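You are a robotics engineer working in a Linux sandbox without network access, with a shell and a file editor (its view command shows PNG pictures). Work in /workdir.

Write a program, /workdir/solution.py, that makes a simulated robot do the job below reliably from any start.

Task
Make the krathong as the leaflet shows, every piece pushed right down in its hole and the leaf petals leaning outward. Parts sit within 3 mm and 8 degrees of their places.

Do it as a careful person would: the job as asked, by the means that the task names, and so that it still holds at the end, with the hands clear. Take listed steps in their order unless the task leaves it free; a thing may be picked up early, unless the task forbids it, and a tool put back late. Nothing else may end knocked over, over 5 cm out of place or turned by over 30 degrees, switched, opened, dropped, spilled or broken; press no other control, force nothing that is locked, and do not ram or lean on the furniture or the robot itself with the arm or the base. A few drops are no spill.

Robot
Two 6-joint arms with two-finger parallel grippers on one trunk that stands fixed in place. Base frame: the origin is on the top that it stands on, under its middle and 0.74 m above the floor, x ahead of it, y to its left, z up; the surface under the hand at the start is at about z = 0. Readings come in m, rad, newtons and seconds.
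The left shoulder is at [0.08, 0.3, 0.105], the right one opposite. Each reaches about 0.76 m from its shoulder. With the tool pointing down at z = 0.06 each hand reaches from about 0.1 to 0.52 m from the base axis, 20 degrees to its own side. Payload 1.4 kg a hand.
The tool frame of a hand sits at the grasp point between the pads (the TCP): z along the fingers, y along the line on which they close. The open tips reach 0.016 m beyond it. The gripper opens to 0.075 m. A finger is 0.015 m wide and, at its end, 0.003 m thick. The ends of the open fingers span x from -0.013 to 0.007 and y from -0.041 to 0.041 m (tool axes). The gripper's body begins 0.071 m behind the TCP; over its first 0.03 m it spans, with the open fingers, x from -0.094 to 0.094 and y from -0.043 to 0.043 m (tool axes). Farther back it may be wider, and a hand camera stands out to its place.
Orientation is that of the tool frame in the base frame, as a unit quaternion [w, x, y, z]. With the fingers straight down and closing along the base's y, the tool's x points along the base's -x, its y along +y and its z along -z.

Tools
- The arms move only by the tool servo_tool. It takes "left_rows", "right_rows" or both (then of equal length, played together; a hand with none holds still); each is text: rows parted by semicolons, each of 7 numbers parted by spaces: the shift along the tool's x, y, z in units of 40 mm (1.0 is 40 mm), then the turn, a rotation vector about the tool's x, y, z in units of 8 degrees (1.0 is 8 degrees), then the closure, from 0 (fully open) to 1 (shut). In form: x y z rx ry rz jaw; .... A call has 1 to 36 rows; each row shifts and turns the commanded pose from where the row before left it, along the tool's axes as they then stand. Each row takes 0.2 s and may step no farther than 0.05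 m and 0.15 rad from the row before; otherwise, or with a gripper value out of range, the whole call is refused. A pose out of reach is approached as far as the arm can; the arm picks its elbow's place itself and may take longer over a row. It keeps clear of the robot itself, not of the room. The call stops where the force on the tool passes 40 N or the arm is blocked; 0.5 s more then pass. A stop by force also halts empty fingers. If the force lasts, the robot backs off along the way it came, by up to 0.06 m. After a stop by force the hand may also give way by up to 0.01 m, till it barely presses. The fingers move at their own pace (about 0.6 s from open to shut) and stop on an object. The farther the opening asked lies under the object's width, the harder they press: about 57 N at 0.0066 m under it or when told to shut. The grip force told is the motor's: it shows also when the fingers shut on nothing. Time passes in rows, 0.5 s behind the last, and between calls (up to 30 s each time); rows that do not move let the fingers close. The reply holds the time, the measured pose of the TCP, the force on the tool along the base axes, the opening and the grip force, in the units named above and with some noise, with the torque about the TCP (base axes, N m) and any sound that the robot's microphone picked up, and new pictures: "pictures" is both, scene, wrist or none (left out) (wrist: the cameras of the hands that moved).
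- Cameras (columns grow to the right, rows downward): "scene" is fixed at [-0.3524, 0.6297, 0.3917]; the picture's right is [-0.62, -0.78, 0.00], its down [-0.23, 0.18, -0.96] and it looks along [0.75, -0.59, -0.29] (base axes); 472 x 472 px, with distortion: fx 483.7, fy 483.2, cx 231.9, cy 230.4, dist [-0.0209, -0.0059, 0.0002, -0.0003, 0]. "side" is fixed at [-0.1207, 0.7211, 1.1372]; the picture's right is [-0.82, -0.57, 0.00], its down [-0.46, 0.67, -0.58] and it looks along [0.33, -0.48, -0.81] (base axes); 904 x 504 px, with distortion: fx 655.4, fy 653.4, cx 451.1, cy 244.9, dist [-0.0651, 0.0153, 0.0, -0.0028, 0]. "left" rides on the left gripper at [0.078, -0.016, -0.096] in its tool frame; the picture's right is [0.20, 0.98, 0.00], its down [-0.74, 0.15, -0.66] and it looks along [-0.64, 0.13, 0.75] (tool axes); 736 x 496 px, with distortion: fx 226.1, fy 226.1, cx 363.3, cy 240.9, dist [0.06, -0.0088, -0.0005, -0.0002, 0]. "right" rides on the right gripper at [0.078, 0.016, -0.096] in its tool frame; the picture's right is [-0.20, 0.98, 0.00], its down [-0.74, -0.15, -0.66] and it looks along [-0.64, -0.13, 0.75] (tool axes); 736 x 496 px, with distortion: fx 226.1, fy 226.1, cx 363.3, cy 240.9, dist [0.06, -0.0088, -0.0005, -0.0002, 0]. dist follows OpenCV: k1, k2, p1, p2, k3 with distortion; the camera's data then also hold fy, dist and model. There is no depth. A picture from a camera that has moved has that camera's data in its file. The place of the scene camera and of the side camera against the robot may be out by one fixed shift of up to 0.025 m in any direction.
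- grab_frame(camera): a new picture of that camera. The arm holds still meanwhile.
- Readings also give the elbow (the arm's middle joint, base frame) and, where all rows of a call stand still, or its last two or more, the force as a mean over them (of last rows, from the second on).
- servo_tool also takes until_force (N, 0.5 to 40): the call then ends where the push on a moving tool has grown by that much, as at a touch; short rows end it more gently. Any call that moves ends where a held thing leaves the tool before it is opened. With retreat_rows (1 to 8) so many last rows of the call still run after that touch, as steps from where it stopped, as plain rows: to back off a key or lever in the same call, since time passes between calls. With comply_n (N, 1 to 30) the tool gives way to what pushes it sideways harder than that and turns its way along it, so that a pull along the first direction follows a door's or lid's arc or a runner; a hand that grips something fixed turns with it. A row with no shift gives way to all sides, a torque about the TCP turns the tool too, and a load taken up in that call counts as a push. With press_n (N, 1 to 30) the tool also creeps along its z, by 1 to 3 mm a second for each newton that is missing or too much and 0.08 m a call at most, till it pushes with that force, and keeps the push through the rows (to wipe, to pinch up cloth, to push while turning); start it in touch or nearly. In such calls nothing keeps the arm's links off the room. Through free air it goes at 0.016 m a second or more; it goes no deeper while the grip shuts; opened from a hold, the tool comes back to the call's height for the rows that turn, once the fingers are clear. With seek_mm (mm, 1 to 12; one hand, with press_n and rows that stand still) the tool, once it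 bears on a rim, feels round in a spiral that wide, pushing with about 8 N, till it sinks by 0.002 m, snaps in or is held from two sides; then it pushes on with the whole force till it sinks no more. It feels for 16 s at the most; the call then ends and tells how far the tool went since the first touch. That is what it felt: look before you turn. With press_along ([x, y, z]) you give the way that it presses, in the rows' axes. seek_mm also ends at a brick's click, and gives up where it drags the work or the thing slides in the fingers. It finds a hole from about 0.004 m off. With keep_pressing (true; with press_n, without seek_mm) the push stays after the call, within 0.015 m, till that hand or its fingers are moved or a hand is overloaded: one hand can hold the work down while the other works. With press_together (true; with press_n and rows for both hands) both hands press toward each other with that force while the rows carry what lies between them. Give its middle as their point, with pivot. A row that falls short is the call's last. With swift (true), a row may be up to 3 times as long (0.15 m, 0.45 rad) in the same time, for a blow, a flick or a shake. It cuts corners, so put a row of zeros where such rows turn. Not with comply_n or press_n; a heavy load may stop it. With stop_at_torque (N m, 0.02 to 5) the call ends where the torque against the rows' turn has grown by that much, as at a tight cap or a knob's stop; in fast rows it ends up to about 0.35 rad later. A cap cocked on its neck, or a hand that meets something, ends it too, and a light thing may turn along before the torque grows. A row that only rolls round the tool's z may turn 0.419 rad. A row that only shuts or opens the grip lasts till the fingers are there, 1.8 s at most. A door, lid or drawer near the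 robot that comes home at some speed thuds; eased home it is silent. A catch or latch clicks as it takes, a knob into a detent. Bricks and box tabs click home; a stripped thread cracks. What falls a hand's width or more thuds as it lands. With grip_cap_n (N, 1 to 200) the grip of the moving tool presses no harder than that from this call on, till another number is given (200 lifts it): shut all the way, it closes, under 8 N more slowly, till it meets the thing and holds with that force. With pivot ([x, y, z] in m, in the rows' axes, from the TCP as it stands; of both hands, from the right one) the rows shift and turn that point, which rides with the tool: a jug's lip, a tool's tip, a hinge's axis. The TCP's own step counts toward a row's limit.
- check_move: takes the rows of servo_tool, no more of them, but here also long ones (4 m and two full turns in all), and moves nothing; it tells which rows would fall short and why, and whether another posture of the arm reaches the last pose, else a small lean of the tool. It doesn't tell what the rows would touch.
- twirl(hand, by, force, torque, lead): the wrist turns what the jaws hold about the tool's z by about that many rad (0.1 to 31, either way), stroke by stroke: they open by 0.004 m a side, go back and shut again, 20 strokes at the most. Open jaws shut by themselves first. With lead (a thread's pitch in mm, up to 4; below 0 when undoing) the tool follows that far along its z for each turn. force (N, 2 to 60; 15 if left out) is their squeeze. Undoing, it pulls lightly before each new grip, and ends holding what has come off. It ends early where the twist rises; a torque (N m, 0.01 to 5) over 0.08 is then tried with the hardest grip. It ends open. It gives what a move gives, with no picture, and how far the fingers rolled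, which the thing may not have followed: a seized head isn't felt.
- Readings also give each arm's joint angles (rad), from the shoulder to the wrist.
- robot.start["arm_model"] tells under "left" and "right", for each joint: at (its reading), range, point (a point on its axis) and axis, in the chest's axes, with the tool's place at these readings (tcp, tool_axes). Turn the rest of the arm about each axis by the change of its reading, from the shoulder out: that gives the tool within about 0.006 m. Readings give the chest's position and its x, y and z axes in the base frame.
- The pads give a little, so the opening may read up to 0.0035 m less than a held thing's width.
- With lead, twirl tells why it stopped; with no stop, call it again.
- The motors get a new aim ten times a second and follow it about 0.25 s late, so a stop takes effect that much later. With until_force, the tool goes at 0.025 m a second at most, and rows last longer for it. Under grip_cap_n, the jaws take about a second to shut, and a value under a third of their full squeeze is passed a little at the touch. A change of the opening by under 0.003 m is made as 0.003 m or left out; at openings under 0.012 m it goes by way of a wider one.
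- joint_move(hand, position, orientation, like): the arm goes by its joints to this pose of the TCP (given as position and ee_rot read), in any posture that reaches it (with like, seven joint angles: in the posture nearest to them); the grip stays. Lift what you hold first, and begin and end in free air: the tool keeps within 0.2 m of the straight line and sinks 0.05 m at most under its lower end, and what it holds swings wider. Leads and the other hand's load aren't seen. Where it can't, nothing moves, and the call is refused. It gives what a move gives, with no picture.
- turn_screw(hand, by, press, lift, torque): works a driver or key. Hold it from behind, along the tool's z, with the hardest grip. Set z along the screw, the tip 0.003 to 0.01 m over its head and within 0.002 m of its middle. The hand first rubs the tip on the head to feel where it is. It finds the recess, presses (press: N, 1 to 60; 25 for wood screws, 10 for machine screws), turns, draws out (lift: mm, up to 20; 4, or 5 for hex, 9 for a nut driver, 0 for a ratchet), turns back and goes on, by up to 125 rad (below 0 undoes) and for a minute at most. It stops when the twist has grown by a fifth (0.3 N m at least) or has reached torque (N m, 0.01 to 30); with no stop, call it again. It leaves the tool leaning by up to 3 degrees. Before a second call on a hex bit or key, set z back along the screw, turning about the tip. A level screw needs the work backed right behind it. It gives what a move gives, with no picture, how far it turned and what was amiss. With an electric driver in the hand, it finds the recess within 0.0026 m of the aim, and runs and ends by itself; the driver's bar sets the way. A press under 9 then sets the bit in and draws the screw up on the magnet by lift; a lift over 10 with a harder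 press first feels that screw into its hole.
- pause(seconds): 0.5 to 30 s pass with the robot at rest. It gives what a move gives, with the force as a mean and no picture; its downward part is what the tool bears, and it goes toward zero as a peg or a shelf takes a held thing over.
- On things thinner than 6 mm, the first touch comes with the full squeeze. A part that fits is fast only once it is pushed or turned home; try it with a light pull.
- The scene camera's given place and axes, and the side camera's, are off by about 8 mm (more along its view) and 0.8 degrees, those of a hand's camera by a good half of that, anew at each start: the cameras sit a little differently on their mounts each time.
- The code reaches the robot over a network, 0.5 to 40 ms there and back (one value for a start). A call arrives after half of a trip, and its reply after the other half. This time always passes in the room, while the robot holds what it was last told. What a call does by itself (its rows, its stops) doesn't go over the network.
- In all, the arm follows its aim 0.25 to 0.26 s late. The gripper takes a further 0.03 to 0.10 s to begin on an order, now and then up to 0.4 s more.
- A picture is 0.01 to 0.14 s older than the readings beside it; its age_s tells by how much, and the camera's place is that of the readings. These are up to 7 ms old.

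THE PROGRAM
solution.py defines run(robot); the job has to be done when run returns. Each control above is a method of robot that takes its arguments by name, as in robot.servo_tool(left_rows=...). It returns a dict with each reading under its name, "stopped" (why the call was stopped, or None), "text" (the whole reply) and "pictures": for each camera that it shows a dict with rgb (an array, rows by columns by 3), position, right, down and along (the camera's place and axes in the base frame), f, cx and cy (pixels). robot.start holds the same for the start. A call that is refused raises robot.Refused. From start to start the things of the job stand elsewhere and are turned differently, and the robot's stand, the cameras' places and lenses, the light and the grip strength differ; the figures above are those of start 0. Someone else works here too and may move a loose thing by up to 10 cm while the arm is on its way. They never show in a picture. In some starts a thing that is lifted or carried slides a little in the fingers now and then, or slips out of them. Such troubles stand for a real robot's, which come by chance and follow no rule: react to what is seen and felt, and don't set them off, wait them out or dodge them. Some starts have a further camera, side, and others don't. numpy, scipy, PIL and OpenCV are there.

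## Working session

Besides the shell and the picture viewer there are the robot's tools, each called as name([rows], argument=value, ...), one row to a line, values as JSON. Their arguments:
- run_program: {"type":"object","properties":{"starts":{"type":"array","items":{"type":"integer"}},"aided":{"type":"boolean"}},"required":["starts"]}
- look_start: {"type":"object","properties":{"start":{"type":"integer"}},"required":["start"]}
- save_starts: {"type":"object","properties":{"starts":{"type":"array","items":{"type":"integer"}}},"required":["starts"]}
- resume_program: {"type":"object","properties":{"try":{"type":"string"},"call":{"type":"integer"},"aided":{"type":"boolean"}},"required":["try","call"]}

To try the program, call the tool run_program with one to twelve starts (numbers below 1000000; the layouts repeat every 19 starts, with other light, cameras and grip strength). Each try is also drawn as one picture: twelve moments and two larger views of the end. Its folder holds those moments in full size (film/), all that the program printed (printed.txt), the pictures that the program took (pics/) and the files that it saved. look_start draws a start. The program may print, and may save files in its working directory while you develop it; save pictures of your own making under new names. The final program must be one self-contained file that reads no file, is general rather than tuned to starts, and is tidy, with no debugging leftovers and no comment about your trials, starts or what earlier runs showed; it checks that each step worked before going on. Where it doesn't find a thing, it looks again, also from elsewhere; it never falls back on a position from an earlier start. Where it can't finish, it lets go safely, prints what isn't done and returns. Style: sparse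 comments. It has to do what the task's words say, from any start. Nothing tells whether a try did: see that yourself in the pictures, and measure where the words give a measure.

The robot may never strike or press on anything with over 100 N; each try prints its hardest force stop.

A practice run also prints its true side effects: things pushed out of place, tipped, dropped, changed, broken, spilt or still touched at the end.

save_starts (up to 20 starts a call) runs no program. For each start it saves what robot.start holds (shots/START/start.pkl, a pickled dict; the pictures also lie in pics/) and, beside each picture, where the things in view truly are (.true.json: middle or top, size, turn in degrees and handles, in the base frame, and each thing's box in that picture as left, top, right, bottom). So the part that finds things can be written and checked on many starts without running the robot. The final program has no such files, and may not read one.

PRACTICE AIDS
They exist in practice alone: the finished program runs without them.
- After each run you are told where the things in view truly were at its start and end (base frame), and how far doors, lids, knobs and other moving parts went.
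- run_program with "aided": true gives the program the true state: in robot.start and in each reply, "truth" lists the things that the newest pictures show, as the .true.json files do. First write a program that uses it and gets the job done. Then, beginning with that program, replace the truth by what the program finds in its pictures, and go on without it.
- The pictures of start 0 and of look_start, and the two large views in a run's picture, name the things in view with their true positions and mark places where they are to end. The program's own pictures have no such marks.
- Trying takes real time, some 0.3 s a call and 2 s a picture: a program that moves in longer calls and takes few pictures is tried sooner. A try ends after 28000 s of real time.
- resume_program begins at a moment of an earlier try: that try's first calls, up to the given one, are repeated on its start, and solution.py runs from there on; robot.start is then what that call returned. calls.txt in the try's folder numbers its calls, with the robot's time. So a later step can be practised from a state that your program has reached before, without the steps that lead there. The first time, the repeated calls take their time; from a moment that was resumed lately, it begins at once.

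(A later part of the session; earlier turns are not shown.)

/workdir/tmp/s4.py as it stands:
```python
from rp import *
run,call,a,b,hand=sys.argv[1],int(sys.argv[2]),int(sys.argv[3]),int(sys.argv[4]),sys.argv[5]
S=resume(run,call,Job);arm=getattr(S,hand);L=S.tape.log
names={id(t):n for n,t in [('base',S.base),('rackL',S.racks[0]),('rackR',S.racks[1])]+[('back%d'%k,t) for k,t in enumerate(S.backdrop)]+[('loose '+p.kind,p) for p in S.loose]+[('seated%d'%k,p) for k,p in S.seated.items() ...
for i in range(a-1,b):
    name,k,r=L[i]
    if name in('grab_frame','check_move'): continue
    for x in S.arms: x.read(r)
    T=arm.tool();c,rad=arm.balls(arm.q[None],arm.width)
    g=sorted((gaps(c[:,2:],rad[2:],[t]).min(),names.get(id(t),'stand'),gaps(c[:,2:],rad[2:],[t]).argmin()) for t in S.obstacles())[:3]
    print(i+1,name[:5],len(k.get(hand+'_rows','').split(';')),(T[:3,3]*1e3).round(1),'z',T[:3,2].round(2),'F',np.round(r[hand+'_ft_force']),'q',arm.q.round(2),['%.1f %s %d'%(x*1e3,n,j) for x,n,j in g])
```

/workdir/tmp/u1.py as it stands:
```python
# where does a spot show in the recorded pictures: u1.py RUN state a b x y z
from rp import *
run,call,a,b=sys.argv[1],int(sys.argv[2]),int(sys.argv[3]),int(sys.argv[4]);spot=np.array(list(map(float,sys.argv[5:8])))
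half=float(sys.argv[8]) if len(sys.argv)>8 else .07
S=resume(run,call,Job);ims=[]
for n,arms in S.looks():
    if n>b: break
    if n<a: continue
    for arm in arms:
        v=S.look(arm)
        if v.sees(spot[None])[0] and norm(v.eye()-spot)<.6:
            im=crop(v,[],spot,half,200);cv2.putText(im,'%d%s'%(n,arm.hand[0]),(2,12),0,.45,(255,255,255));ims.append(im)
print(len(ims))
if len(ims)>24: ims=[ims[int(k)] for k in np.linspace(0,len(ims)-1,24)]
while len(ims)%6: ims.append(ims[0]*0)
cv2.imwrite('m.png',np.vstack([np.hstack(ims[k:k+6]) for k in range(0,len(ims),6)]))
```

View /workdir/tmp/m.png

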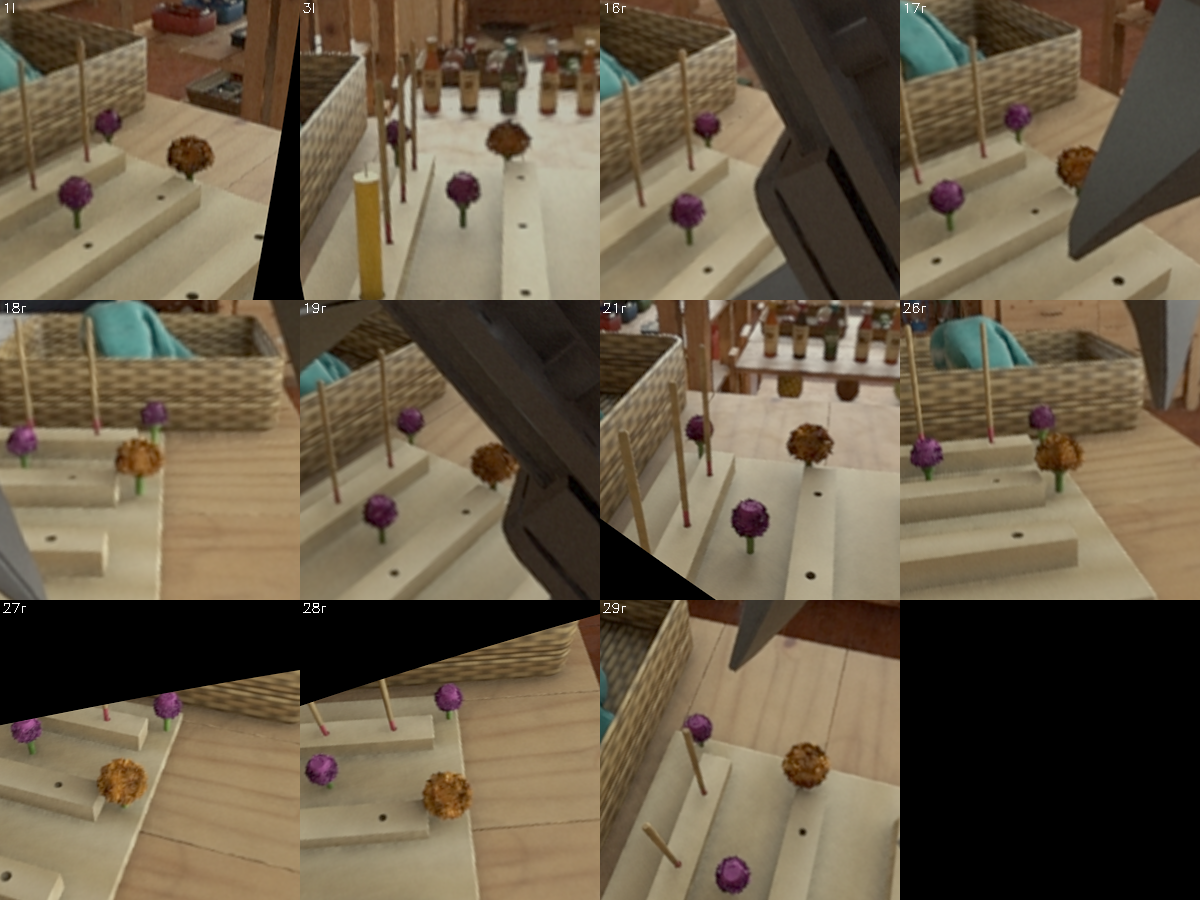

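```bash
cd /workdir; cat prog/d_rig.py
```

```text
# ---------------------------------------------------------------- the arms

OPEN = 75 * MM
ROOM, FAR = 10 * MM, 35 * MM
PARK, ALOFT = np.array([[0, -0.35, 1.6, 1.3, 1.57, 0], [0, -0.25, 0.9, 1.3, 1.57, 0]])
# How far the hand may go for a turn of each joint.
LEVERS = np.array([0.45, 0.45, 0.35, 0.25, 0.2, 0.12])
SHAKE = 0.012 * np.array([1, 1, -1.4, 0.8, -1, 1])
# What the readings may be out by: joint zeros, the foot's pose, the camera's pose on the hand, and sag.
ERROR_SPREAD = np.r_[DEG * np.array([1, 1, 1, 4, 4, 2]), [12 * MM] * 3, [DEG] * 3, [6 * MM] * 3, [0.5 * DEG] * 3,
                     [0.3 * DEG] * 4]


class Arm:
    def __init__(self, hand, start):
        self.hand, self.error, self.held = hand, np.zeros(len(ERROR_SPREAD)), None
        self.gains = np.ones(3, np.float32)
        # Near its present posture: how a picture has corrected the pose, and how far the aim must lead the tool.
        self.drift, self.lead = np.eye(4), np.zeros(3)
        # Postures that the robot found too near to its body, and by how much they were misjudged.
        self.barred = []
        self.read(start)
        self.aim, self.asked = self.q, OPEN
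        picture = start['pictures'][hand]
        self.lens = Lens(picture)
        self.given_mount = inv(fk(hand, self.q)) @ camera_pose(picture)

    def read(self, reply):
        angles = np.delete(reply[self.hand + '_joint angles'], 2)
        finer = ik(self.hand, pose(fk(self.hand, angles)[:3, :3], reply[self.hand + '_position']))
        self.q = finer if np.abs(finer - angles).max() < 0.01 else angles
        self.width, self.squeeze = reply[self.hand + '_grip_width'], reply[self.hand + '_gripper_force']

    def offsets(self, q, error):
        fore = q[..., 1] + q[..., 2] - np.pi / 2
        sag = np.zeros(np.shape(q))
        sag[..., 1] = error[18] * np.sin(q[..., 1]) + error[19] * np.cos(fore)
        sag[..., 2] = error[20] * np.cos(fore)
        sag[..., 3] = error[21] * np.cos(fore + q[..., 3])
        return error[:6] + sag

    def stand(self, error):
        return self.drift @ pose(p=foot(self.hand)) @ twist(error[6:12]) @ pose(p=-foot(self.hand))

    def mount(self, error=None):
        return self.given_mount @ twist((self.error if error is None else error)[12:18])

    def tool(self, q=None, error=None):
        """Where the tool truly is at these readings."""
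        q, error = self.q if q is None else q, self.error if error is None else error
        return self.stand(error) @ fk(self.hand, q + self.offsets(q, error))

    def joints(self, T):
        """The readings at which the tool truly is at these poses."""
        q = ik(self.hand, inv(self.stand(self.error)) @ T)
        return q - self.offsets(q - self.error[:6], self.error)

    def balls(self, q, width, load=None):
        """Centres and radii of balls that fill the arm: the links first, then the hand and its load."""
        stand, local = self.stand(self.error), hand_balls(self.hand, width, load)
        tool, points = chain(self.hand, q + self.offsets(q, self.error))
        up = np.cross(points[:, 4] - points[:, 3], np.cross(EZ, points[:, 0] - foot(self.hand)))
        corner = points[:, 1] + 0.035 * unit(points[:, 2] - points[:, 1] + 0.2 * (points[:, 1] - points[:, 0]))
        links = np.concatenate([LINK_BLEND @ points, np.stack([corner, points[:, 4] + 0.055 * unit(up)], 1)], 1)
        centres = np.concatenate([links, apply(tool, local[..., :3])], 1)
        return apply(stand, centres), np.r_[LINK_RADII, hand_balls(self.hand, 0, load)[:, 3]]

    def blockers(self, joints=5):
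        """The arm as it hides things from a camera, up to a joint or whole."""
        points = np.vstack([foot(self.hand), chain(self.hand, self.q + self.offsets(self.q, self.error))[1][:joints]])
        links = [Solid(np.vstack([a + 0.04 * BEVELS, b + 0.04 * BEVELS])) for a, b in zip(points, points[1:])]
        motor = Shape([Solid(lathe([(0.033, -0.08), (0.033, -0.2)], 8) - CRANK * EX),
                       Solid(box((0, -0.034, -0.122), (0.104, 0.01, -0.09)) * [1, SIDE[self.hand], 1])])
        hand = [Thing(motor, self.tool()), Thing(gripper(self.width), self.tool())]
        return [Thing(Shape(links), self.stand(self.error))] + hand * (joints == 5)


def link_balls():
    ends = np.eye(5)
    blend = [(1 - s) * ends[a] + s * ends[a + 1] for a, count in enumerate((6, 2, 5, 2)) for s in np.arange(count) / count]
    return np.array(blend + [ends[4]]), MM * np.array([60] + [48] * 5 + [55] * 2 + [45] * 5 + [52] * 3 + [55, 48])


LINK_BLEND, LINK_RADII = link_balls()
LINKS = len(LINK_RADII)


class Balls:
    """An arm as an obstacle."""

    def __init__(self, centres, radii):
        self.centres, self.radii = centres, radii
        self.points = np.vstack([centres - radii[:, None], centres + radii[:, None]])

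    def distance(self, P):
        parts = np.array_split(P, len(P) // 4000 + 1)
        return np.concatenate([(cdist(part, self.centres) - self.radii).min(1) for part in parts])


def gaps(centres, radii, things):
    """The gap between each ball and the nearest thing or the table, up to FAR."""
    flat, r = centres.reshape(-1, 3), np.broadcast_to(radii, centres.shape[:-1]).ravel()
    out = np.minimum(flat[:, 2] - r, FAR)
    low = np.flatnonzero(flat[:, 2] - r < 0.15 + FAR)
    for thing in things:
        T = thing.T
        corners = apply(T, thing.shape.points)
        a, b = corners.min(0), corners.max(0)
        near = low if b[2] < 0.15 else np.arange(len(flat))
        for k in (1, 0, 2):
            near = near[np.abs(flat[near, k] - (a[k] + b[k]) / 2) - r[near] < (b[k] - a[k]) / 2 + FAR]
        if len(near):
            out[near] = np.minimum(out[near], thing.shape.distance(apply(inv(T), flat[near])) - r[near])
    return out.reshape(centres.shape[:-1])


def rod_distance(P, a, b):
    t = (((P - a) * (b - a)).sum(-1) / ((b - a) ** 2).sum(-1)).clip(0, 1)
    return norm(P - a - t[..., None] * (b - a))


def own_gaps(hand, q, balls):
    """The gaps between a hand's balls and the zones round the robot's body, which it keeps out of by its readings."""
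    tool, points = chain(hand, q)
    P, R1, shoulder = apply(tool, balls[..., :3]), turn(EZ, -SIDE[hand] * q[:, 0]), MM * np.array([12, 0, 100])
    upper = apply(pose(R1 @ turn(EY, q[:, 1]), points[:, 0]), MM * np.array([[5, 0, 41], [-63, 0, 264]]))
    plate = np.abs(np.abs(P) - MM * np.array([61.5, 300, 0])) - MM * np.array([33.5, 102, 58])
    zones = [norm(plate.clip(0)) + plate.max(-1).clip(None, 0),
             norm(P - (foot(hand) + R1 @ shoulder)[:, None]) - 55 * MM, norm(P - foot(hand) * [1, -1, 1] - shoulder) - 55 * MM,
             rod_distance(P, upper[:, :1], upper[:, 1:]) - 40 * MM,
             norm((P + 35 * MM * EX)[..., :2]) - 40 * MM, rod_distance(P, -0.01 * EX, 0.08 * EZ - 0.01 * EX) - 62 * MM]
    return np.min(zones, 0) - balls[..., 3] + np.where(balls[..., 0] > 0.08, 5 * MM, -1.5 * MM)


def shortfall(reply):
    return next((text for key, text in reply.items() if 'out of reach' in key or 'fall short' in key), None)


class Rig:
    """Moves the arms round what is known to be on the table."""

    def __init__(self, robot):
        self.robot = robot
        self.left, self.right = Arm('left', robot.start), Arm('right', robot.start)
        self.arms = (self.left, self.right)

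    def other(self, arm):
        return self.right if arm is self.left else self.left

    def obstacles(self):
        raise NotImplementedError

    def load(self, arm):
        return None

    def as_obstacle(self, arm, q=None, width=None, margin=14 * MM):
        centres, radii = arm.balls((arm.q if q is None else q)[None], arm.width if width is None else width,
                                   self.load(arm))
        return Thing(Balls(centres[0], radii + margin))

    def room(self, arm, q, width, things, load=None, each=False):
        """The least gap between the arm, in each of these postures, and the things or the robot itself."""
        centres, radii = arm.balls(q, width, load)
        out = gaps(centres[:, 2:], radii[2:], things)
        own = own_gaps(arm.hand, q, hand_balls(arm.hand, width, load))
        own -= np.max([0 * q[:, 0]] + [excess * np.exp(-(np.abs(q - old) @ LEVERS / 0.2) ** 2)
                                       for old, excess in arm.barred], 0)[:, None]
        # With its wrist over its foot, an arm can't follow the rows.
        ahead = ((centres[:, LINKS - 3] - foot(arm.hand)) * polar(-SIDE[arm.hand] * q[:, 0])).sum(1) - 0.05
        out = np.minimum(np.minimum(out[:, LINKS - 2:], own), np.minimum(out[:, :LINKS - 2].min(1), ahead)[:, None])
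        return out if each else out.min(1)

    def rows(self, arm, path, width):
        T = fk(arm.hand, np.vstack([arm.aim, path]))
        steps = untwist(inv(T[:-1]) @ T[1:]) / np.repeat([40 * MM, 8 * DEG], 3)
        return ';'.join(' '.join('%.6f' % v for v in [*step, 1 - width / OPEN]) for step in steps)

    def take(self, reply):
        for arm in self.arms:
            arm.read(reply)
        return reply

    def aim_anew(self, arm, q):
        """Rows count from the robot's last aim; where that is in doubt, it is given outright."""
        T = fk(arm.hand, q)
        quaternion = np.roll(Rotation.from_matrix(T[:3, :3]).as_quat(), 1)
        arm.aim = q
        with contextlib.suppress(self.robot.Refused):
            self.take(self.robot.joint_move(hand=arm.hand, position=T[:3, 3].tolist(), orientation=quaternion.tolist(),
                                            like=np.insert(q, 2, 0).tolist()))

    def play(self, arm, path, **options):
        for k in range(0, len(path), 36):
            part, lag = np.array(path[k:k + 36]), (arm.aim - arm.q).clip(-0.015, 0.015)
            rows = {arm.hand + '_rows': self.rows(arm, part, arm.asked)}
            trouble = shortfall(self.robot.check_move(**rows))
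            if trouble:
                own = own_gaps(arm.hand, part, hand_balls(arm.hand, arm.width)).min(1)
                if 'meet' in trouble and own.min() < ROOM:
                    arm.barred.append((part[own.argmin()], max(own.min(), 0) + (2 + len(arm.barred) / 2) * MM))
                raise Setback(trouble)
            reply = self.take(self.robot.servo_tool(**rows, **options))
            arm.aim, trouble = part[-1], reply['stopped'] or shortfall(reply)
            if trouble:
                self.aim_anew(arm, (arm.q + lag).clip(Q_LOW, Q_HIGH))
                raise Setback(trouble)

    def grip(self, arm, width, **options):
        arm.asked = width
        self.take(self.robot.servo_tool(**{arm.hand + '_rows': self.rows(arm, [arm.aim], width)}, **options))

    def run_through(self, arm, path):
        """Follows a route through free air to its end."""
        arm.drift, arm.lead = np.eye(4), np.zeros(3)
        self.play(arm, [*path, path[-1], path[-1]])
        far, wide = gap(fk(arm.hand, arm.aim), fk(arm.hand, arm.q))
        if far > 20 * MM or wide > 0.06:
            self.aim_anew(arm, arm.aim)

    def slide(self, arm, stops, step=8 * MM, shake=0.0, **options):
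        """Goes along straight lines, bent only where a joint would pass its limit. Shaking undoes the joints' friction."""
        stops = [arm.tool(arm.aim), *shifted(np.reshape(stops, (-1, 4, 4)), arm.lead)]
        path = arm.joints(np.vstack([straight(A, B, step) for A, B in zip(stops, stops[1:])]))
        if slack(path).min() < -0.15:
            raise Setback('out of reach')
        if shake:
            path = np.vstack([path] + [path[-1]] * 8)
            k = np.arange(len(path))[::-1, None]
            path = path + shake * SHAKE * (-1) ** k * np.minimum(k / 8, 1) * ((k <= 8) | (step < MM))
        self.play(arm, limited(path), **options)

    def settle(self, arm, T, within=0.7 * MM, point=np.zeros(3), shake=0.8):
        """Corrects the aim till the readings put this point of the tool in its place."""
        for gain in (0.7, 0.5, 0.4, 0.3):
            self.slide(arm, T, shake=shake)
            miss = apply(T, point) - apply(arm.tool(), point)
            if norm(miss * [1, 1, 0.5]) < within:
                return
            arm.lead = (arm.lead + gain * miss).clip(-8 * MM, 8 * MM)
        if norm(miss * [1, 1, 0.5]) > 6 * MM:
            raise Setback('something is in the way of the %s hand' % arm.hand)

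    def raised(self, arm, q, rise):
        """A posture with the tool higher by so much, leaning outward as far as it has to."""
        T = arm.tool(q)
        axis = unit(np.cross(T[:3, 3] - foot(arm.hand), EZ))
        options = arm.joints(pose(turn(axis, DEG * np.arange(0, 60, 2)) @ T[:3, :3], T[:3, 3] + rise * EZ))
        fine = slack(options) > 0.02
        return options[np.argmax(fine)] if fine.any() else q

    def trace(self, arm, stops, things):
        """Postures at short steps through the stops, and the room at each."""
        path = [stops[0][None]]
        for a, b in zip(stops, stops[1:]):
            n = int(np.abs(b - a) @ LEVERS / (9 * MM)) + 1
            path.append(a + (b - a) * np.arange(1, n + 1)[:, None] / n)
        path = np.vstack(path)
        return path, self.room(arm, path, max(arm.asked, arm.width), things, self.load(arm))

    def stops(self, arm, ends, things, patience):
        """Postures between which the arm keeps clear: over the top if that does, else by trees grown from both ends."""
        least = np.minimum(self.room(arm, ends, max(arm.asked, arm.width), things, self.load(arm)), ROOM) - 1.5 * MM

        def reach(*stops):
            path, room = self.trace(arm, stops, things)
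            tight = room < (least + 0.05 * np.abs(path[:, None] - ends) @ LEVERS).min(1).clip(None, ROOM)
            return not tight.any(), path[max(np.argmax(np.r_[tight, True]) - 1, 0)]

        def nearest(tree, q):
            return min(tree, key=lambda branch: np.abs(branch[-1] - q) @ LEVERS)

        for attempt in range(14):
            rises = RNG.uniform(0.01, 0.07 if attempt < 7 else 0.2, 2)
            stops = [ends[0], *[self.raised(arm, q, rise) for q, rise in zip(ends, rises) if attempt], ends[1]]
            if reach(*stops)[0]:
                return stops
        trees = [[[end]] for end in ends]
        for attempt in range(patience):
            own, far = trees[attempt % 2], trees[1 - attempt % 2]
            aim = own[RNG.integers(len(own))][-1]
            aim = self.raised(arm, aim, RNG.uniform(0, 0.1)) + RNG.normal(0, 0.3 * RNG.random() ** 2, 6) / LEVERS * 0.6
            branch = nearest(own, aim)
            tip = reach(branch[-1], aim.clip(Q_LOW + 0.03, Q_HIGH - 0.03))[1]
            if np.abs(tip - branch[-1]).max() > 0.02:
                own.append(branch + [tip])
                other = nearest(far, tip)
                if reach(tip, other[-1])[0]:
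                    found = (own[-1] + other[::-1])[::-1 if attempt % 2 else 1]
                    stops, k = found[:1], 0
                    while k < len(found) - 1:
                        k = next(n for n in range(len(found) - 1, k, -1) if n == k + 1 or reach(found[k], found[n])[0])
                        stops.append(found[k])
                    return stops
        return None

    def route(self, arm, goal, things, patience=500):
        """Rows to the goal that keep clear of the things and the other arm; short ones where it is tight."""
        ends, other = np.array([arm.aim, goal]), self.as_obstacle(self.other(arm))
        centres, radii = arm.balls(ends, max(arm.asked, arm.width), self.load(arm))
        other.shape.radii -= np.clip(ROOM - min((other.distance(each) - radii).min() for each in centres), 0, 14 * MM)
        things = things + [other]
        stops = self.stops(arm, ends, things, patience)
        if stops is None:
            return None
        path, room = self.trace(arm, stops, things)
        T = fk(arm.hand, path)
        far, wide = gap(T[:-1], T[1:])
        way = np.r_[0, np.cumsum(np.maximum(far, 0.3 * wide))]
        pace = np.minimum(1.1 * ndimage.minimum_filter1d(room, 5), 12 * MM + 0.6 * (way[-1] - way)).clip(8 * MM, 38 * MM)
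        ticks = np.r_[0, np.cumsum(np.diff(way) / pace[1:])]
        at = np.linspace(0, ticks[-1], int(ticks[-1]) + 2)[1:]
        return np.stack([np.interp(at, ticks, angles) for angles in path.T], -1)

    def travel(self, arm, goal, make_way=False, patience=500):
        """Goes to a posture; the other arm makes way if it may and has to."""
        if np.isnan(goal).any():
            raise Setback('out of reach')
        other, goal, path = self.other(arm), goal.clip(Q_LOW + 0.01, Q_HIGH - 0.01), None
        if not arm.held and arm.asked < arm.width - 5 * MM:
            self.grip(arm, arm.asked)
        arm.drift, arm.lead = np.eye(4), np.zeros(3)
        for aside in [other.q, PARK, ALOFT][:3 if make_way else 1]:
            last = aside is ALOFT or not make_way
            if path is None and (last or self.apart(arm, goal, other, aside) > 6 * ROOM):
                if aside is not other.q:
                    with contextlib.suppress(Setback):
                        self.travel(other, aside)
                path = self.route(arm, goal, self.obstacles(), patience if last else 80)
        if path is None:
            raise Setback('no clear way for the %s arm' % arm.hand)
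        self.run_through(arm, path)

    def apart(self, arm, q, other, other_q):
        (a, ra), (b, rb) = arm.balls(q[None], OPEN), other.balls(other_q[None], OPEN)
        return (cdist(a[0], b[0]) - ra[:, None] - rb).min()

    def look(self, arm, hiding=()):
        other = self.other(arm)
        for _ in range(3):
            picture = self.robot.grab_frame(camera=arm.hand)['pictures'][arm.hand]
            if gap(camera_pose(picture), fk(arm.hand, arm.q) @ arm.given_mount)[1] < 0.22 * DEG:
                break
            self.grip(arm, arm.asked)
        return View(arm, picture['rgb'], [*arm.blockers(3), *other.blockers(), *hiding])

    def viewpoints(self, arm, targets, distance, elevation, most=250, also=()):
        """Clear postures from which the hand's camera has one of the targets in its picture."""
        count, targets = 30000, np.atleast_2d(targets)
        targets = targets[RNG.integers(len(targets), size=count)]
        pitch, yaw, roll = RNG.uniform([0.2, -1, -2], [2.1, 1, 2], (count, 3)).T
        R = (turn(EZ, heading(targets - foot(arm.hand)) + RNG.normal(0, 0.3, count)) @ turn(EY, pitch)
             @ turn(EZ, yaw) @ turn(EX, roll) @ TOOL_AT_REST @ arm.mount()[:3, :3])
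        spot = np.c_[RNG.uniform([-0.9, -0.8], [0.9, 0.1], (count, 2)), np.ones(count)]
        ray = (R @ unit(spot)[..., None])[..., 0]
        k = np.abs(np.arcsin(-ray[:, 2]) / DEG - np.mean(elevation)) < np.ptp(elevation) / 2
        q = arm.joints(pose(R, targets - RNG.uniform(*distance, (count, 1)) * ray)[k] @ inv(arm.mount()))
        q = q[slack(q) > 0.04][:most]
        if not len(q):
            return q
        things = [*self.obstacles(), self.as_obstacle(self.other(arm)), *also]
        return q[self.room(arm, q, arm.asked, things, self.load(arm)) > ROOM + 2 * MM]

    def in_sight(self, arm, q, points, margin=15):
        """Which points the camera has in its picture, past its own fingers, in each posture."""
        local = apply(inv(arm.tool(q)), points)
        mount = arm.mount()
        seen = arm.lens.covers(apply(inv(mount), local), margin)
        seen[seen] = ~gripper(arm.asked).crossed(mount[:3, 3], local[seen], 3 * MM)
        return seen
```

```bash
cd /workdir; awk '$1>=800 && $1<=912' runs/050_start33/log.txt | cut -c1-190; awk '$1>=1086 && $1<=1120' runs/050_start33/log.txt | cut -c1-190; grep -E 'SEATED' runs/050_start33/log.txt | awk '{printf "%s:%s ",$1,$4}'; cd tmp; python s4.py 050_start33 $(ls ../runs/050_start33/states | awk -F. '$1<=898' | tail -1 | sed 's/^0*//;s/.pkl//') 875 912 right | cut -c1-220
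```

```text
805   fix ama q0.67 moved [-0.1 0.6 0.3|3.1 0.9 -0.7] dr 0.4 0.4 w22.1 f2.6 l-62 
816   fix ama q0.69 moved [-0.1 0.3 -0.5|3.1 0.5 -1.3] dr 0.5 0.5 w22.1 f2.2 l-43 
825   fix ama q0.71 moved [-0.2 -1.5 -0.1|-0.2 0.2 0.9] dr 0.6 0.6 w22.1 f2.2 l-42 
825   lean now -42 hold 8.6
825 == set amaranth in 4 by right lean -42 (1537 s, cpu 176, 632 MB)
830   fix ama q0.74 moved [-0.3 -0.4 -0.0|-0.2 0.5 0.4] dr 1.0 hole 30.3|0.7 tip [-0.  -0.  13.9] s0.69 w22.1 f1.7 l-42 sh0.93/101,0.00/3
834   fix ama q0.57 moved [0.1 2.4 0.6|-1.4 0.1 0.5] dr 1.1 0.4 hole 31.1|1.7 tip [-1.1 -2.  14.6] s0.17 w22.1 f2.2 l-41 sh0.90/194,0.20/28
840   fix ama q0.45 moved [0.1 -0.0 0.0|-0.1 0.0 -0.3] dr 0.3 0.8 hole 21.4|0.3 tip [1.  0.6 5. ] s0.19 w22.1 f2.5 l-41 sh0.87/175,0.18/20
852   fix ama q0.61 moved [0.1 0.5 -0.1|3.6 -0.3 -0.3] dr 0.4 0.7 hole 13.4|3.5 tip [ 0.3 -0.1 -3. ] s0.33 w22.1 f1.7 l-44 sh0.93/142,0.38/20
856   fix ama q-0.04 moved [0.0 -0.0 0.3|0.1 0.0 0.1] dr 0.1 0.6 hole 0.9|0.1 tip [  0.4   0.  -17.1] s0.98 w22.1 f2.0 l-44 sh0.93/76,0.39/17
857 ++ SEATED 4 amaranth
861   fix-seated 4 q0.57 n110 [0.1 0.0 -0.6|-1.2 0.3 0.2]
862 == pick amaranth [ 0.46 -0.27  0.03] tilt 0 by right  lean 43 risk 1.5 cost 4.0 (1618 s, cpu 186, 632 MB)
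872   fix ama q0.78 moved [-0.5 -0.2 -0.0|0.0 0.0 -0.4] dr 2.3 sh0.79/238
877   fix ama q0.82 moved [-0.2 0.2 0.0|0.1 -0.1 0.5] dr 0.9 sh0.75/223
890   closed amaranth True s35.0/0.0 s22.7/2.7 s22.4/2.4
893   fix ama q0.80 moved [-0.4 -0.2 0.2|-0.1 0.3 0.0] dr 0.0 w22.4 f2.2 l41 
894 == upright amaranth by right lean 41 swing 25 cost 1.2 at [ 0.24 -0.14  0.08] (1656 s, cpu 188, 632 MB)
898 !! SETBACK no clear way for the right arm < work_on carry_on upright upright travel
899   fix ama q0.80 moved [-0.1 0.0 0.1|-0.0 0.1 0.0] dr 0.0 w22.4 f2.7 l41 
900 == upright amaranth by right lean 41 swing 25 cost 1.1 at [ 0.16 -0.12  0.1 ] (1689 s, cpu 200, 632 MB)
904 !! SETBACK no clear way for the right arm < work_on carry_on upright upright travel
905   fix ama q0.80 moved [-0.0 0.0 0.0|0.1 0.1 -0.0] dr 0.0 w22.4 f1.5 l41 
906 == upright amaranth by right lean 41 swing 25 cost 1.4 at [ 0.25 -0.33  0.1 ] (1723 s, cpu 212, 632 MB)
910 !! SETBACK no clear way for the right arm < work_on carry_on upright upright travel
1086 !! SETBACK no clear way for the right arm < <lambda> lay_down lay_down travel
1087   fix ama q0.80 moved [-0.0 -0.0 0.0|-0.0 0.0 0.0] dr 0.0 w22.4 f2.2 l39 
1088 == lay down amaranth by right (2523 s, cpu 494, 632 MB)
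1092 !! SETBACK no clear way for the right arm < <lambda> lay_down lay_down travel
1093   fix ama q0.77 moved [0.0 -0.0 -0.0|-0.0 0.0 -0.0] dr 0.0 w22.4 f2.1 l39 
1094 == pick petal [0.35 0.31 0.06] tilt 0 by left  lean -13 risk 0.1 cost 3.3 (2558 s, cpu 509, 632 MB)
1098   fix pet q0.85 moved [-0.7 -0.7 0.2|-1.3 -0.6 -0.4] dr 1.0 sh0.79/176
1103   fix pet q0.77 moved [-0.0 0.4 0.2|1.3 0.1 -0.1] dr 0.9 sh0.77/149
1114   closed petal True s54.9/0.1 s42.6/1.9 s42.6/2.3
1119   fix pet q0.75 moved [-0.3 1.1 -1.6|-0.2 -0.1 -0.5] dr 0.0 w42.6 f1.8 l-12 
1120 == set petal in 14 by left lean -12 (2589 s, cpu 510, 632 MB)
252:2 354:1 657:0 730:5 857:4 1161:14 1227:7 1285:9 1391:10 1455:13 1551:6 1824:11 1926:12 2228:8 2294:15 2360:18 2425:17 2519:16 2689:3 876 servo 9 [ 449.9 -284.9   58.8] z [ 0.39  0.54 -0.74] F [ 1. -0. -0.] q [-0.32  0.27  2.09  0.47  0.88  1.92] ['8.7 back1 19', '9.2 loose incense 114', '13.3 rackR 84']
879 servo 10 [ 454.4 -278.5   52.1] z [ 0.39  0.54 -0.75] F [ 1. -0. -0.] q [-0.3   0.29  2.1   0.42  0.89  1.94] ['4.3 back1 19', '6.5 rackR 84', '8.8 loose incense 125']
881 servo 9 [ 452.7 -278.2   51.5] z [ 0.39  0.54 -0.74] F [-0. -0. -1.] q [-0.3   0.29  2.1   0.42  0.89  1.94] ['6.0 back1 19', '6.1 rackR 84', '10.5 loose incense 125']
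883 servo 9 [ 454.  -278.9   53.5] z [ 0.4   0.54 -0.74] F [ 1.  1. -0.] q [-0.3   0.28  2.1   0.43  0.89  1.94] ['4.6 back1 19', '7.9 rackR 84', '9.0 loose incense 120']
885 servo 9 [ 452.8 -278.6   52.7] z [ 0.39  0.54 -0.74] F [-1.  1. -0.] q [-0.3   0.28  2.1   0.43  0.89  1.94] ['5.9 back1 19', '7.2 rackR 84', '10.2 loose incense 120']
887 servo 10 [ 455.7 -276.9   51.3] z [ 0.4   0.54 -0.75] F [ 0. -0. -0.] q [-0.29  0.29  2.1   0.41  0.89  1.95] ['2.9 back1 19', '5.6 rackR 84', '8.5 loose incense 125']
888 servo 1 [ 455.7 -276.9   51.4] z [ 0.4   0.54 -0.75] F [-0. -1.  0.] q [-0.29  0.29  2.1   0.41  0.89  1.95] ['3.0 loose incense 125', '6.0 rackR 84', '7.5 back1 19']
889 servo 1 [ 455.2 -276.2   51.2] z [ 0.39  0.54 -0.74] F [-0. -0.  0.] q [-0.29  0.29  2.1   0.41  0.89  1.95] ['-1.8 loose incense 125', '7.0 rackR 93', '13.3 back1 19']
890 servo 1 [ 455.2 -276.2   51.2] z [ 0.39  0.54 -0.74] F [-0.  0.  0.] q [-0.29  0.29  2.1   0.41  0.89  1.95] ['-2.0 loose incense 125', '7.0 rackR 93', '13.4 back1 19']
892 servo 7 [ 446.5 -270.5   77.1] z [ 0.39  0.54 -0.74] F [-1.  0. -1.] q [-0.28  0.21  2.09  0.51  0.89  1.96] ['8.2 loose incense 179', '17.8 loose incense 92', '22.1 back1 19']
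894 servo 1 [ 446.5 -270.4   77.1] z [ 0.39  0.54 -0.74] F [-0.  0. -0.] q [-0.28  0.21  2.09  0.51  0.89  1.96] ['8.1 loose incense 179', '17.7 loose incense 92', '22.1 back1 19']
896 servo 1 [ 446.7 -270.4   77.3] z [ 0.39  0.54 -0.74] F [-0. -1. -1.] q [-0.28  0.21  2.09  0.51  0.89  1.96] ['8.0 loose incense 179', '17.8 loose incense 92', '21.9 back1 19']
898 servo 1 [ 446.8 -270.4   77.4] z [ 0.39  0.54 -0.74] F [-0.  0. -1.] q [-0.28  0.21  2.09  0.51  0.89  1.96] ['8.0 loose incense 179', '17.9 loose incense 97', '21.8 back1 19']
900 servo 1 [ 447.  -270.2   77.7] z [ 0.39  0.54 -0.74] F [ 1.  0. -0.] q [-0.28  0.21  2.09  0.5   0.89  1.96] ['7.7 loose incense 179', '17.7 loose incense 97', '21.6 back1 19']
902 servo 1 [ 447.  -270.2   77.9] z [ 0.39  0.54 -0.75] F [ 0. -0. -1.] q [-0.28  0.21  2.09  0.5   0.89  1.96] ['7.6 loose incense 179', '17.7 loose incense 97', '21.6 back1 19']
904 servo 1 [ 447.1 -270.2   78. ] z [ 0.39  0.54 -0.75] F [ 0. -0. -1.] q [-0.28  0.21  2.09  0.5   0.89  1.96] ['7.6 loose incense 179', '17.8 loose incense 97', '21.5 back1 19']
906 servo 1 [ 447.3 -270.3   78.5] z [ 0.39  0.54 -0.74] F [-0.  0. -0.] q [-0.28  0.2   2.09  0.5   0.89  1.96] ['7.5 loose incense 179', '17.9 loose incense 97', '21.3 back1 19']
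908 servo 1 [ 447.5 -270.4   79.5] z [ 0.39  0.54 -0.74] F [ 1. -0. -0.] q [-0.28  0.2   2.09  0.5   0.89  1.97] ['7.5 loose incense 179', '18.1 loose incense 97', '21.1 back1 19']
910 servo 1 [ 447.4 -270.4   79.5] z [ 0.39  0.54 -0.74] F [ 1.  0. -0.] q [-0.28  0.2   2.09  0.5   0.89  1.97] ['7.6 loose incense 179', '18.1 loose incense 97', '21.2 back1 19']
912 servo 1 [ 447.3 -270.3   79.5] z [ 0.39  0.54 -0.74] F [ 2. -0.  1.] q [-0.28  0.2   2.09  0.5   0.89  1.98] ['7.6 loose incense 179', '17.9 loose incense 97', '21.3 back1 19']
```

```bash
cd /workdir; grep -vE '^[0-9]+ +fix' runs/050_start37/log.txt | awk '$1>=1500' | cut -c1-170 | grep -v "closer\|missing" | head -90
```

```text
1525 !! SETBACK something is in the way of the left hand < work_on shove shove settle
1540 == shove [0.12 0.35 0.  ] by left to [0.09 0.46] cost 11.0 (3053 s, cpu 371, 668 MB)
1554 !! SETBACK stopped in row 10 (left hand): the force on the tool changed by as much as was asked; the commanded pose now lies on the row's line, as far along as the t
1556   call 1553 left stopped in row 10 (left hand): the force on the tool changed by as much as was asked; the  [-0.05 -0.23  2.54  1.2   1.52 -1.29] [0. 1. 0.]
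1556   call 1554 joint_move left
1583 == shove [0.12 0.35 0.  ] by left to [0.1  0.45] cost 14.9 (3142 s, cpu 391, 669 MB)
1605 !! SETBACK stopped in row 7 (left hand): the force on the tool changed by as much as was asked; the commanded pose now lies on the row's line, as far along as the to
1607   call 1604 left stopped in row 7 (left hand): the force on the tool changed by as much as was asked; the c [ 0.14 -0.2   2.52  1.2   1.5  -1.19] [-1.  1.  1.]
1607   call 1605 joint_move left
1621 !! SETBACK no petal can be taken < work_on
1635 !! SETBACK no petal can be taken < work_on
1648 == shove [0.12 0.35 0.  ] by left to [0.1  0.47] cost 11.2 (3277 s, cpu 425, 669 MB)
1664 !! SETBACK stopped in row 7 (left hand): the force on the tool changed by as much as was asked; the commanded pose now lies on the row's line, as far along as the to
1666   call 1663 left stopped in row 7 (left hand): the force on the tool changed by as much as was asked; the c [ 0.1  -0.21  2.54  1.2   1.52 -1.24] [-0. -0.  0.]
1666   call 1664 joint_move left
1678 !! SETBACK no petal can be taken < work_on
1707 == shove [0.12 0.35 0.  ] by left to [0.1  0.47] cost 11.8 (3411 s, cpu 457, 670 MB)
1727 !! SETBACK stopped in row 7 (left hand): the force on the tool changed by as much as was asked; the commanded pose now lies on the row's line, as far along as the to
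1729   call 1726 left stopped in row 7 (left hand): the force on the tool changed by as much as was asked; the c [ 0.13 -0.2   2.53  1.21  1.5  -1.19] [ 0. -1.  1.]
1729   call 1727 joint_move left
1744 == shove [0.12 0.35 0.  ] by left to [0.09 0.45] cost 18.1 (3470 s, cpu 468, 670 MB)
1766 !! SETBACK stopped in row 7 (left hand): the force on the tool changed by as much as was asked; the commanded pose now lies on the row's line, as far along as the to
1768   call 1765 left stopped in row 7 (left hand): the force on the tool changed by as much as was asked; the c [ 0.04 -0.22  2.53  1.21  1.48 -1.23] [-0.  1.  0.]
1768   call 1766 joint_move left
1780 !! SETBACK no petal can be taken < work_on
1792 !! SETBACK no petal can be taken < work_on
1804 !! SETBACK no petal can be taken < work_on
1829 == shove [0.12 0.35 0.  ] by left to [0.09 0.47] cost 14.7 (3656 s, cpu 511, 671 MB)
1849 !! SETBACK stopped in row 10 (left hand): the force on the tool changed by as much as was asked; the commanded pose now lies on the row's line, as far along as the t
1851   call 1848 left stopped in row 10 (left hand): the force on the tool changed by as much as was asked; the  [ 0.03 -0.23  2.53  1.21  1.46 -1.24] [-2.  0.  1.]
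1851   call 1849 joint_move left
1863 !! SETBACK no petal can be taken < work_on
1875 !! SETBACK no petal can be taken < work_on
1899 !! SETBACK no petal can be taken < work_on
1915 !! SETBACK no petal can be taken < work_on
1941 !! SETBACK no petal can be taken < work_on
1953 !! SETBACK no petal can be taken < work_on
1965 !! SETBACK no petal can be taken < work_on
1977 !! SETBACK no petal can be taken < work_on
2001 !! SETBACK no petal can be taken < work_on
2013 !! SETBACK no petal can be taken < work_on
2029 !! SETBACK no petal can be taken < work_on
2030 == pick candle [ 0.39 -0.27  0.06] tilt 0 by right  lean -32 risk 0.1 cost 0.4 (4155 s, cpu 643, 672 MB)
2048   closed candle True s12.3/14.5
2054 == set candle in 15 by right lean -31 (4180 s, cpu 645, 672 MB)
2084 ++ SEATED 15 candle
2089 == pick incense [ 0.39 -0.32  0.07] tilt 0 by right  lean -32 risk 0.0 cost 0.4 (4263 s, cpu 659, 672 MB)
2110   closed incense True s3.9/16.6
2116 == set incense in 18 by right lean -31 (4295 s, cpu 662, 672 MB)
2150 ++ SEATED 18 incense
2155 == pick incense [ 0.39 -0.39  0.07] tilt 1 by right  lean -30 risk 0.1 cost 0.5 (4386 s, cpu 676, 672 MB)
2170   closed incense True s3.9/22.2
2176 == set incense in 17 by right lean -30 (4411 s, cpu 678, 672 MB)
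2210 ++ SEATED 17 incense
2215 == pick incense [ 0.39 -0.45  0.07] tilt 1 by right  lean -17 risk 0.1 cost 0.8 (4505 s, cpu 687, 672 MB)
2232   closed incense True s3.9/22.4
2238 == set incense in 16 by right lean -15 (4530 s, cpu 689, 672 MB)
2272 ++ SEATED 16 incense
2277 == inspect 18 (4609 s, cpu 696, 672 MB)
2309 !! SETBACK no petal can be taken < work_on
2321 !! SETBACK no petal can be taken < work_on
2333 !! SETBACK no petal can be taken < work_on
2348 == shove [0.12 0.35 0.  ] by left to [0.09 0.48] cost 14.2 (4760 s, cpu 736, 675 MB)
2367 !! SETBACK row 5, 6, 7, 8, 9, 10, 11, 12 (row 5: the arm would meet the robot's body; short by 0.004 m and 0.0 rad; another posture of the arm reaches the last pose)
2397 !! SETBACK no petal can be taken < work_on
2426 !! SETBACK no petal can be taken < work_on
2438 !! SETBACK no petal can be taken < work_on
2452 !! SETBACK no petal can be taken < work_on
2464 !! SETBACK no petal can be taken < work_on
2498 !! SETBACK no petal can be taken < work_on
2510 !! SETBACK no petal can be taken < work_on
2529 !! SETBACK no petal can be taken < work_on
2541 !! SETBACK no petal can be taken < work_on
2553 !! SETBACK no petal can be taken < work_on
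2581 !! SETBACK no petal can be taken < work_on
2607 !! SETBACK no petal can be taken < work_on
2633 !! SETBACK no petal can be taken < work_on
2646 == shove [0.12 0.35 0.  ] by left to [0.08 0.46] cost 14.3 (5489 s, cpu 948, 679 MB)
2664 !! SETBACK stopped in row 8 (left hand): the force on the tool changed by as much as was asked; the commanded pose now lies on the row's line, as far along as the to
2666   call 2663 left stopped in row 8 (left hand): the force on the tool changed by as much as was asked; the c [ 0.07 -0.18  2.53  1.19  1.54 -1.14] [-0. -1.  1.]
2666   call 2664 joint_move left
2678 !! SETBACK no petal can be taken < work_on
2708 !! SETBACK no petal can be taken < work_on
2722 !! SETBACK no petal can be taken < work_on
2750 !! SETBACK no petal can be taken < work_on
2762 !! SETBACK no petal can be taken < work_on
2788 !! SETBACK no petal can be taken < work_on
2801 == shove [0.12 0.35 0.  ] by left to [0.08 0.46] cost 14.5 (5861 s, cpu 1045, 680 MB)
2822 !! SETBACK something is in the way of the left hand < work_on shove shove settle
2824 == inspect 18 (5884 s, cpu 1045, 680 MB)
```

```bash
cd /workdir; grep -vE '^[0-9]+ +fix' runs/050_start37/log.txt | awk '$1>=1100 && $1<=1560' | cut -c1-170 | tail -40; cd tmp; python u1.py 050_start37 $(ls ../runs/050_start37/states | awk -F. '$1<=1400' | tail -1 | sed 's/^0*//;s/.pkl//') 1400 1860 0.12 0.35 0.01 .09
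```

```text
1120   closed petal True s54.9/0.0 s45.3/1.8 s45.3/1.6
1124 == upright petal by right lean -99 swing -67 cost 2.1 at [0.19 0.05 0.14] (2251 s, cpu 267, 668 MB)
1159   lean now -37 hold 9.4
1160 == set petal in 12 by right lean -37 (2323 s, cpu 276, 668 MB)
1196 ++ SEATED 12 petal
1201 == pick petal [0.45 0.24 0.01] tilt 95 by left  lean 58 risk 1.1 cost 6.2 (2430 s, cpu 290, 668 MB)
1227   closed petal True s54.6/0.1 s51.6/0.0 s54.6/0.0 s51.6/0.1 s40.8/2.9 s40.8/3.1
1231 == upright petal by left lean 60 swing 84 cost 3.2 at [0.38 0.15 0.21] (2460 s, cpu 291, 668 MB)
1270   lean now -16 hold 4.8
1271 == set petal in 6 by left lean -16 (2538 s, cpu 298, 668 MB)
1307 ++ SEATED 6 petal
1312 == shove [0.33 0.34 0.02] by left to [0.33 0.41] cost 2.2 (2648 s, cpu 318, 668 MB)
1354   closer [0.33 0.44 0.02] (0.06,) [('pet', '0.63', 112)]
1355 == pick petal [0.33 0.43 0.01] tilt 112 by left  lean -122 risk 0.7 cost 5.7 (2707 s, cpu 325, 668 MB)
1373   closed petal True s54.6/0.0 s51.6/0.0 s54.6/0.0 s51.6/0.1 s41.7/2.5 s41.7/2.2
1377 == upright petal by left lean -120 swing -88 cost 2.6 at [0.34 0.22 0.2 ] (2733 s, cpu 326, 668 MB)
1418   lean now -37 hold 3.3
1419 == set petal in 8 by left lean -37 (2805 s, cpu 332, 668 MB)
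1449 ++ SEATED 8 petal
1454 == shove [0.14 0.31 0.  ] by left to [0.14 0.45] cost 14.7 (2909 s, cpu 349, 668 MB)
1477 !! SETBACK stopped in row 9 (left hand): the force on the tool changed by as much as was asked; the commanded pose now lies on the row's line, as far along as the to
1479   call 1476 left stopped in row 9 (left hand): the force on the tool changed by as much as was asked; the c [ 0.34 -0.31  2.51  1.23  1.4  -1.23] [ 0. -0.  1.]
1479   call 1477 joint_move left
1491   closer [0.14 0.31 0.  ] (0.06,) [('pet', '0.62', 78)]
1492 == shove [0.14 0.31 0.  ] by left to [0.12 0.46] cost 10.2 (2975 s, cpu 360, 668 MB)
1525 !! SETBACK something is in the way of the left hand < work_on shove shove settle
1539   closer [0.13 0.39 0.  ] (0.06,) [('pet', '0.73', 77)]
1540 == shove [0.12 0.35 0.  ] by left to [0.09 0.46] cost 11.0 (3053 s, cpu 371, 668 MB)
1554 !! SETBACK stopped in row 10 (left hand): the force on the tool changed by as much as was asked; the commanded pose now lies on the row's line, as far along as the t
1556   call 1553 left stopped in row 10 (left hand): the force on the tool changed by as much as was asked; the  [-0.05 -0.23  2.54  1.2   1.52 -1.29] [0. 1. 0.]
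1556   call 1554 joint_move left
62
```

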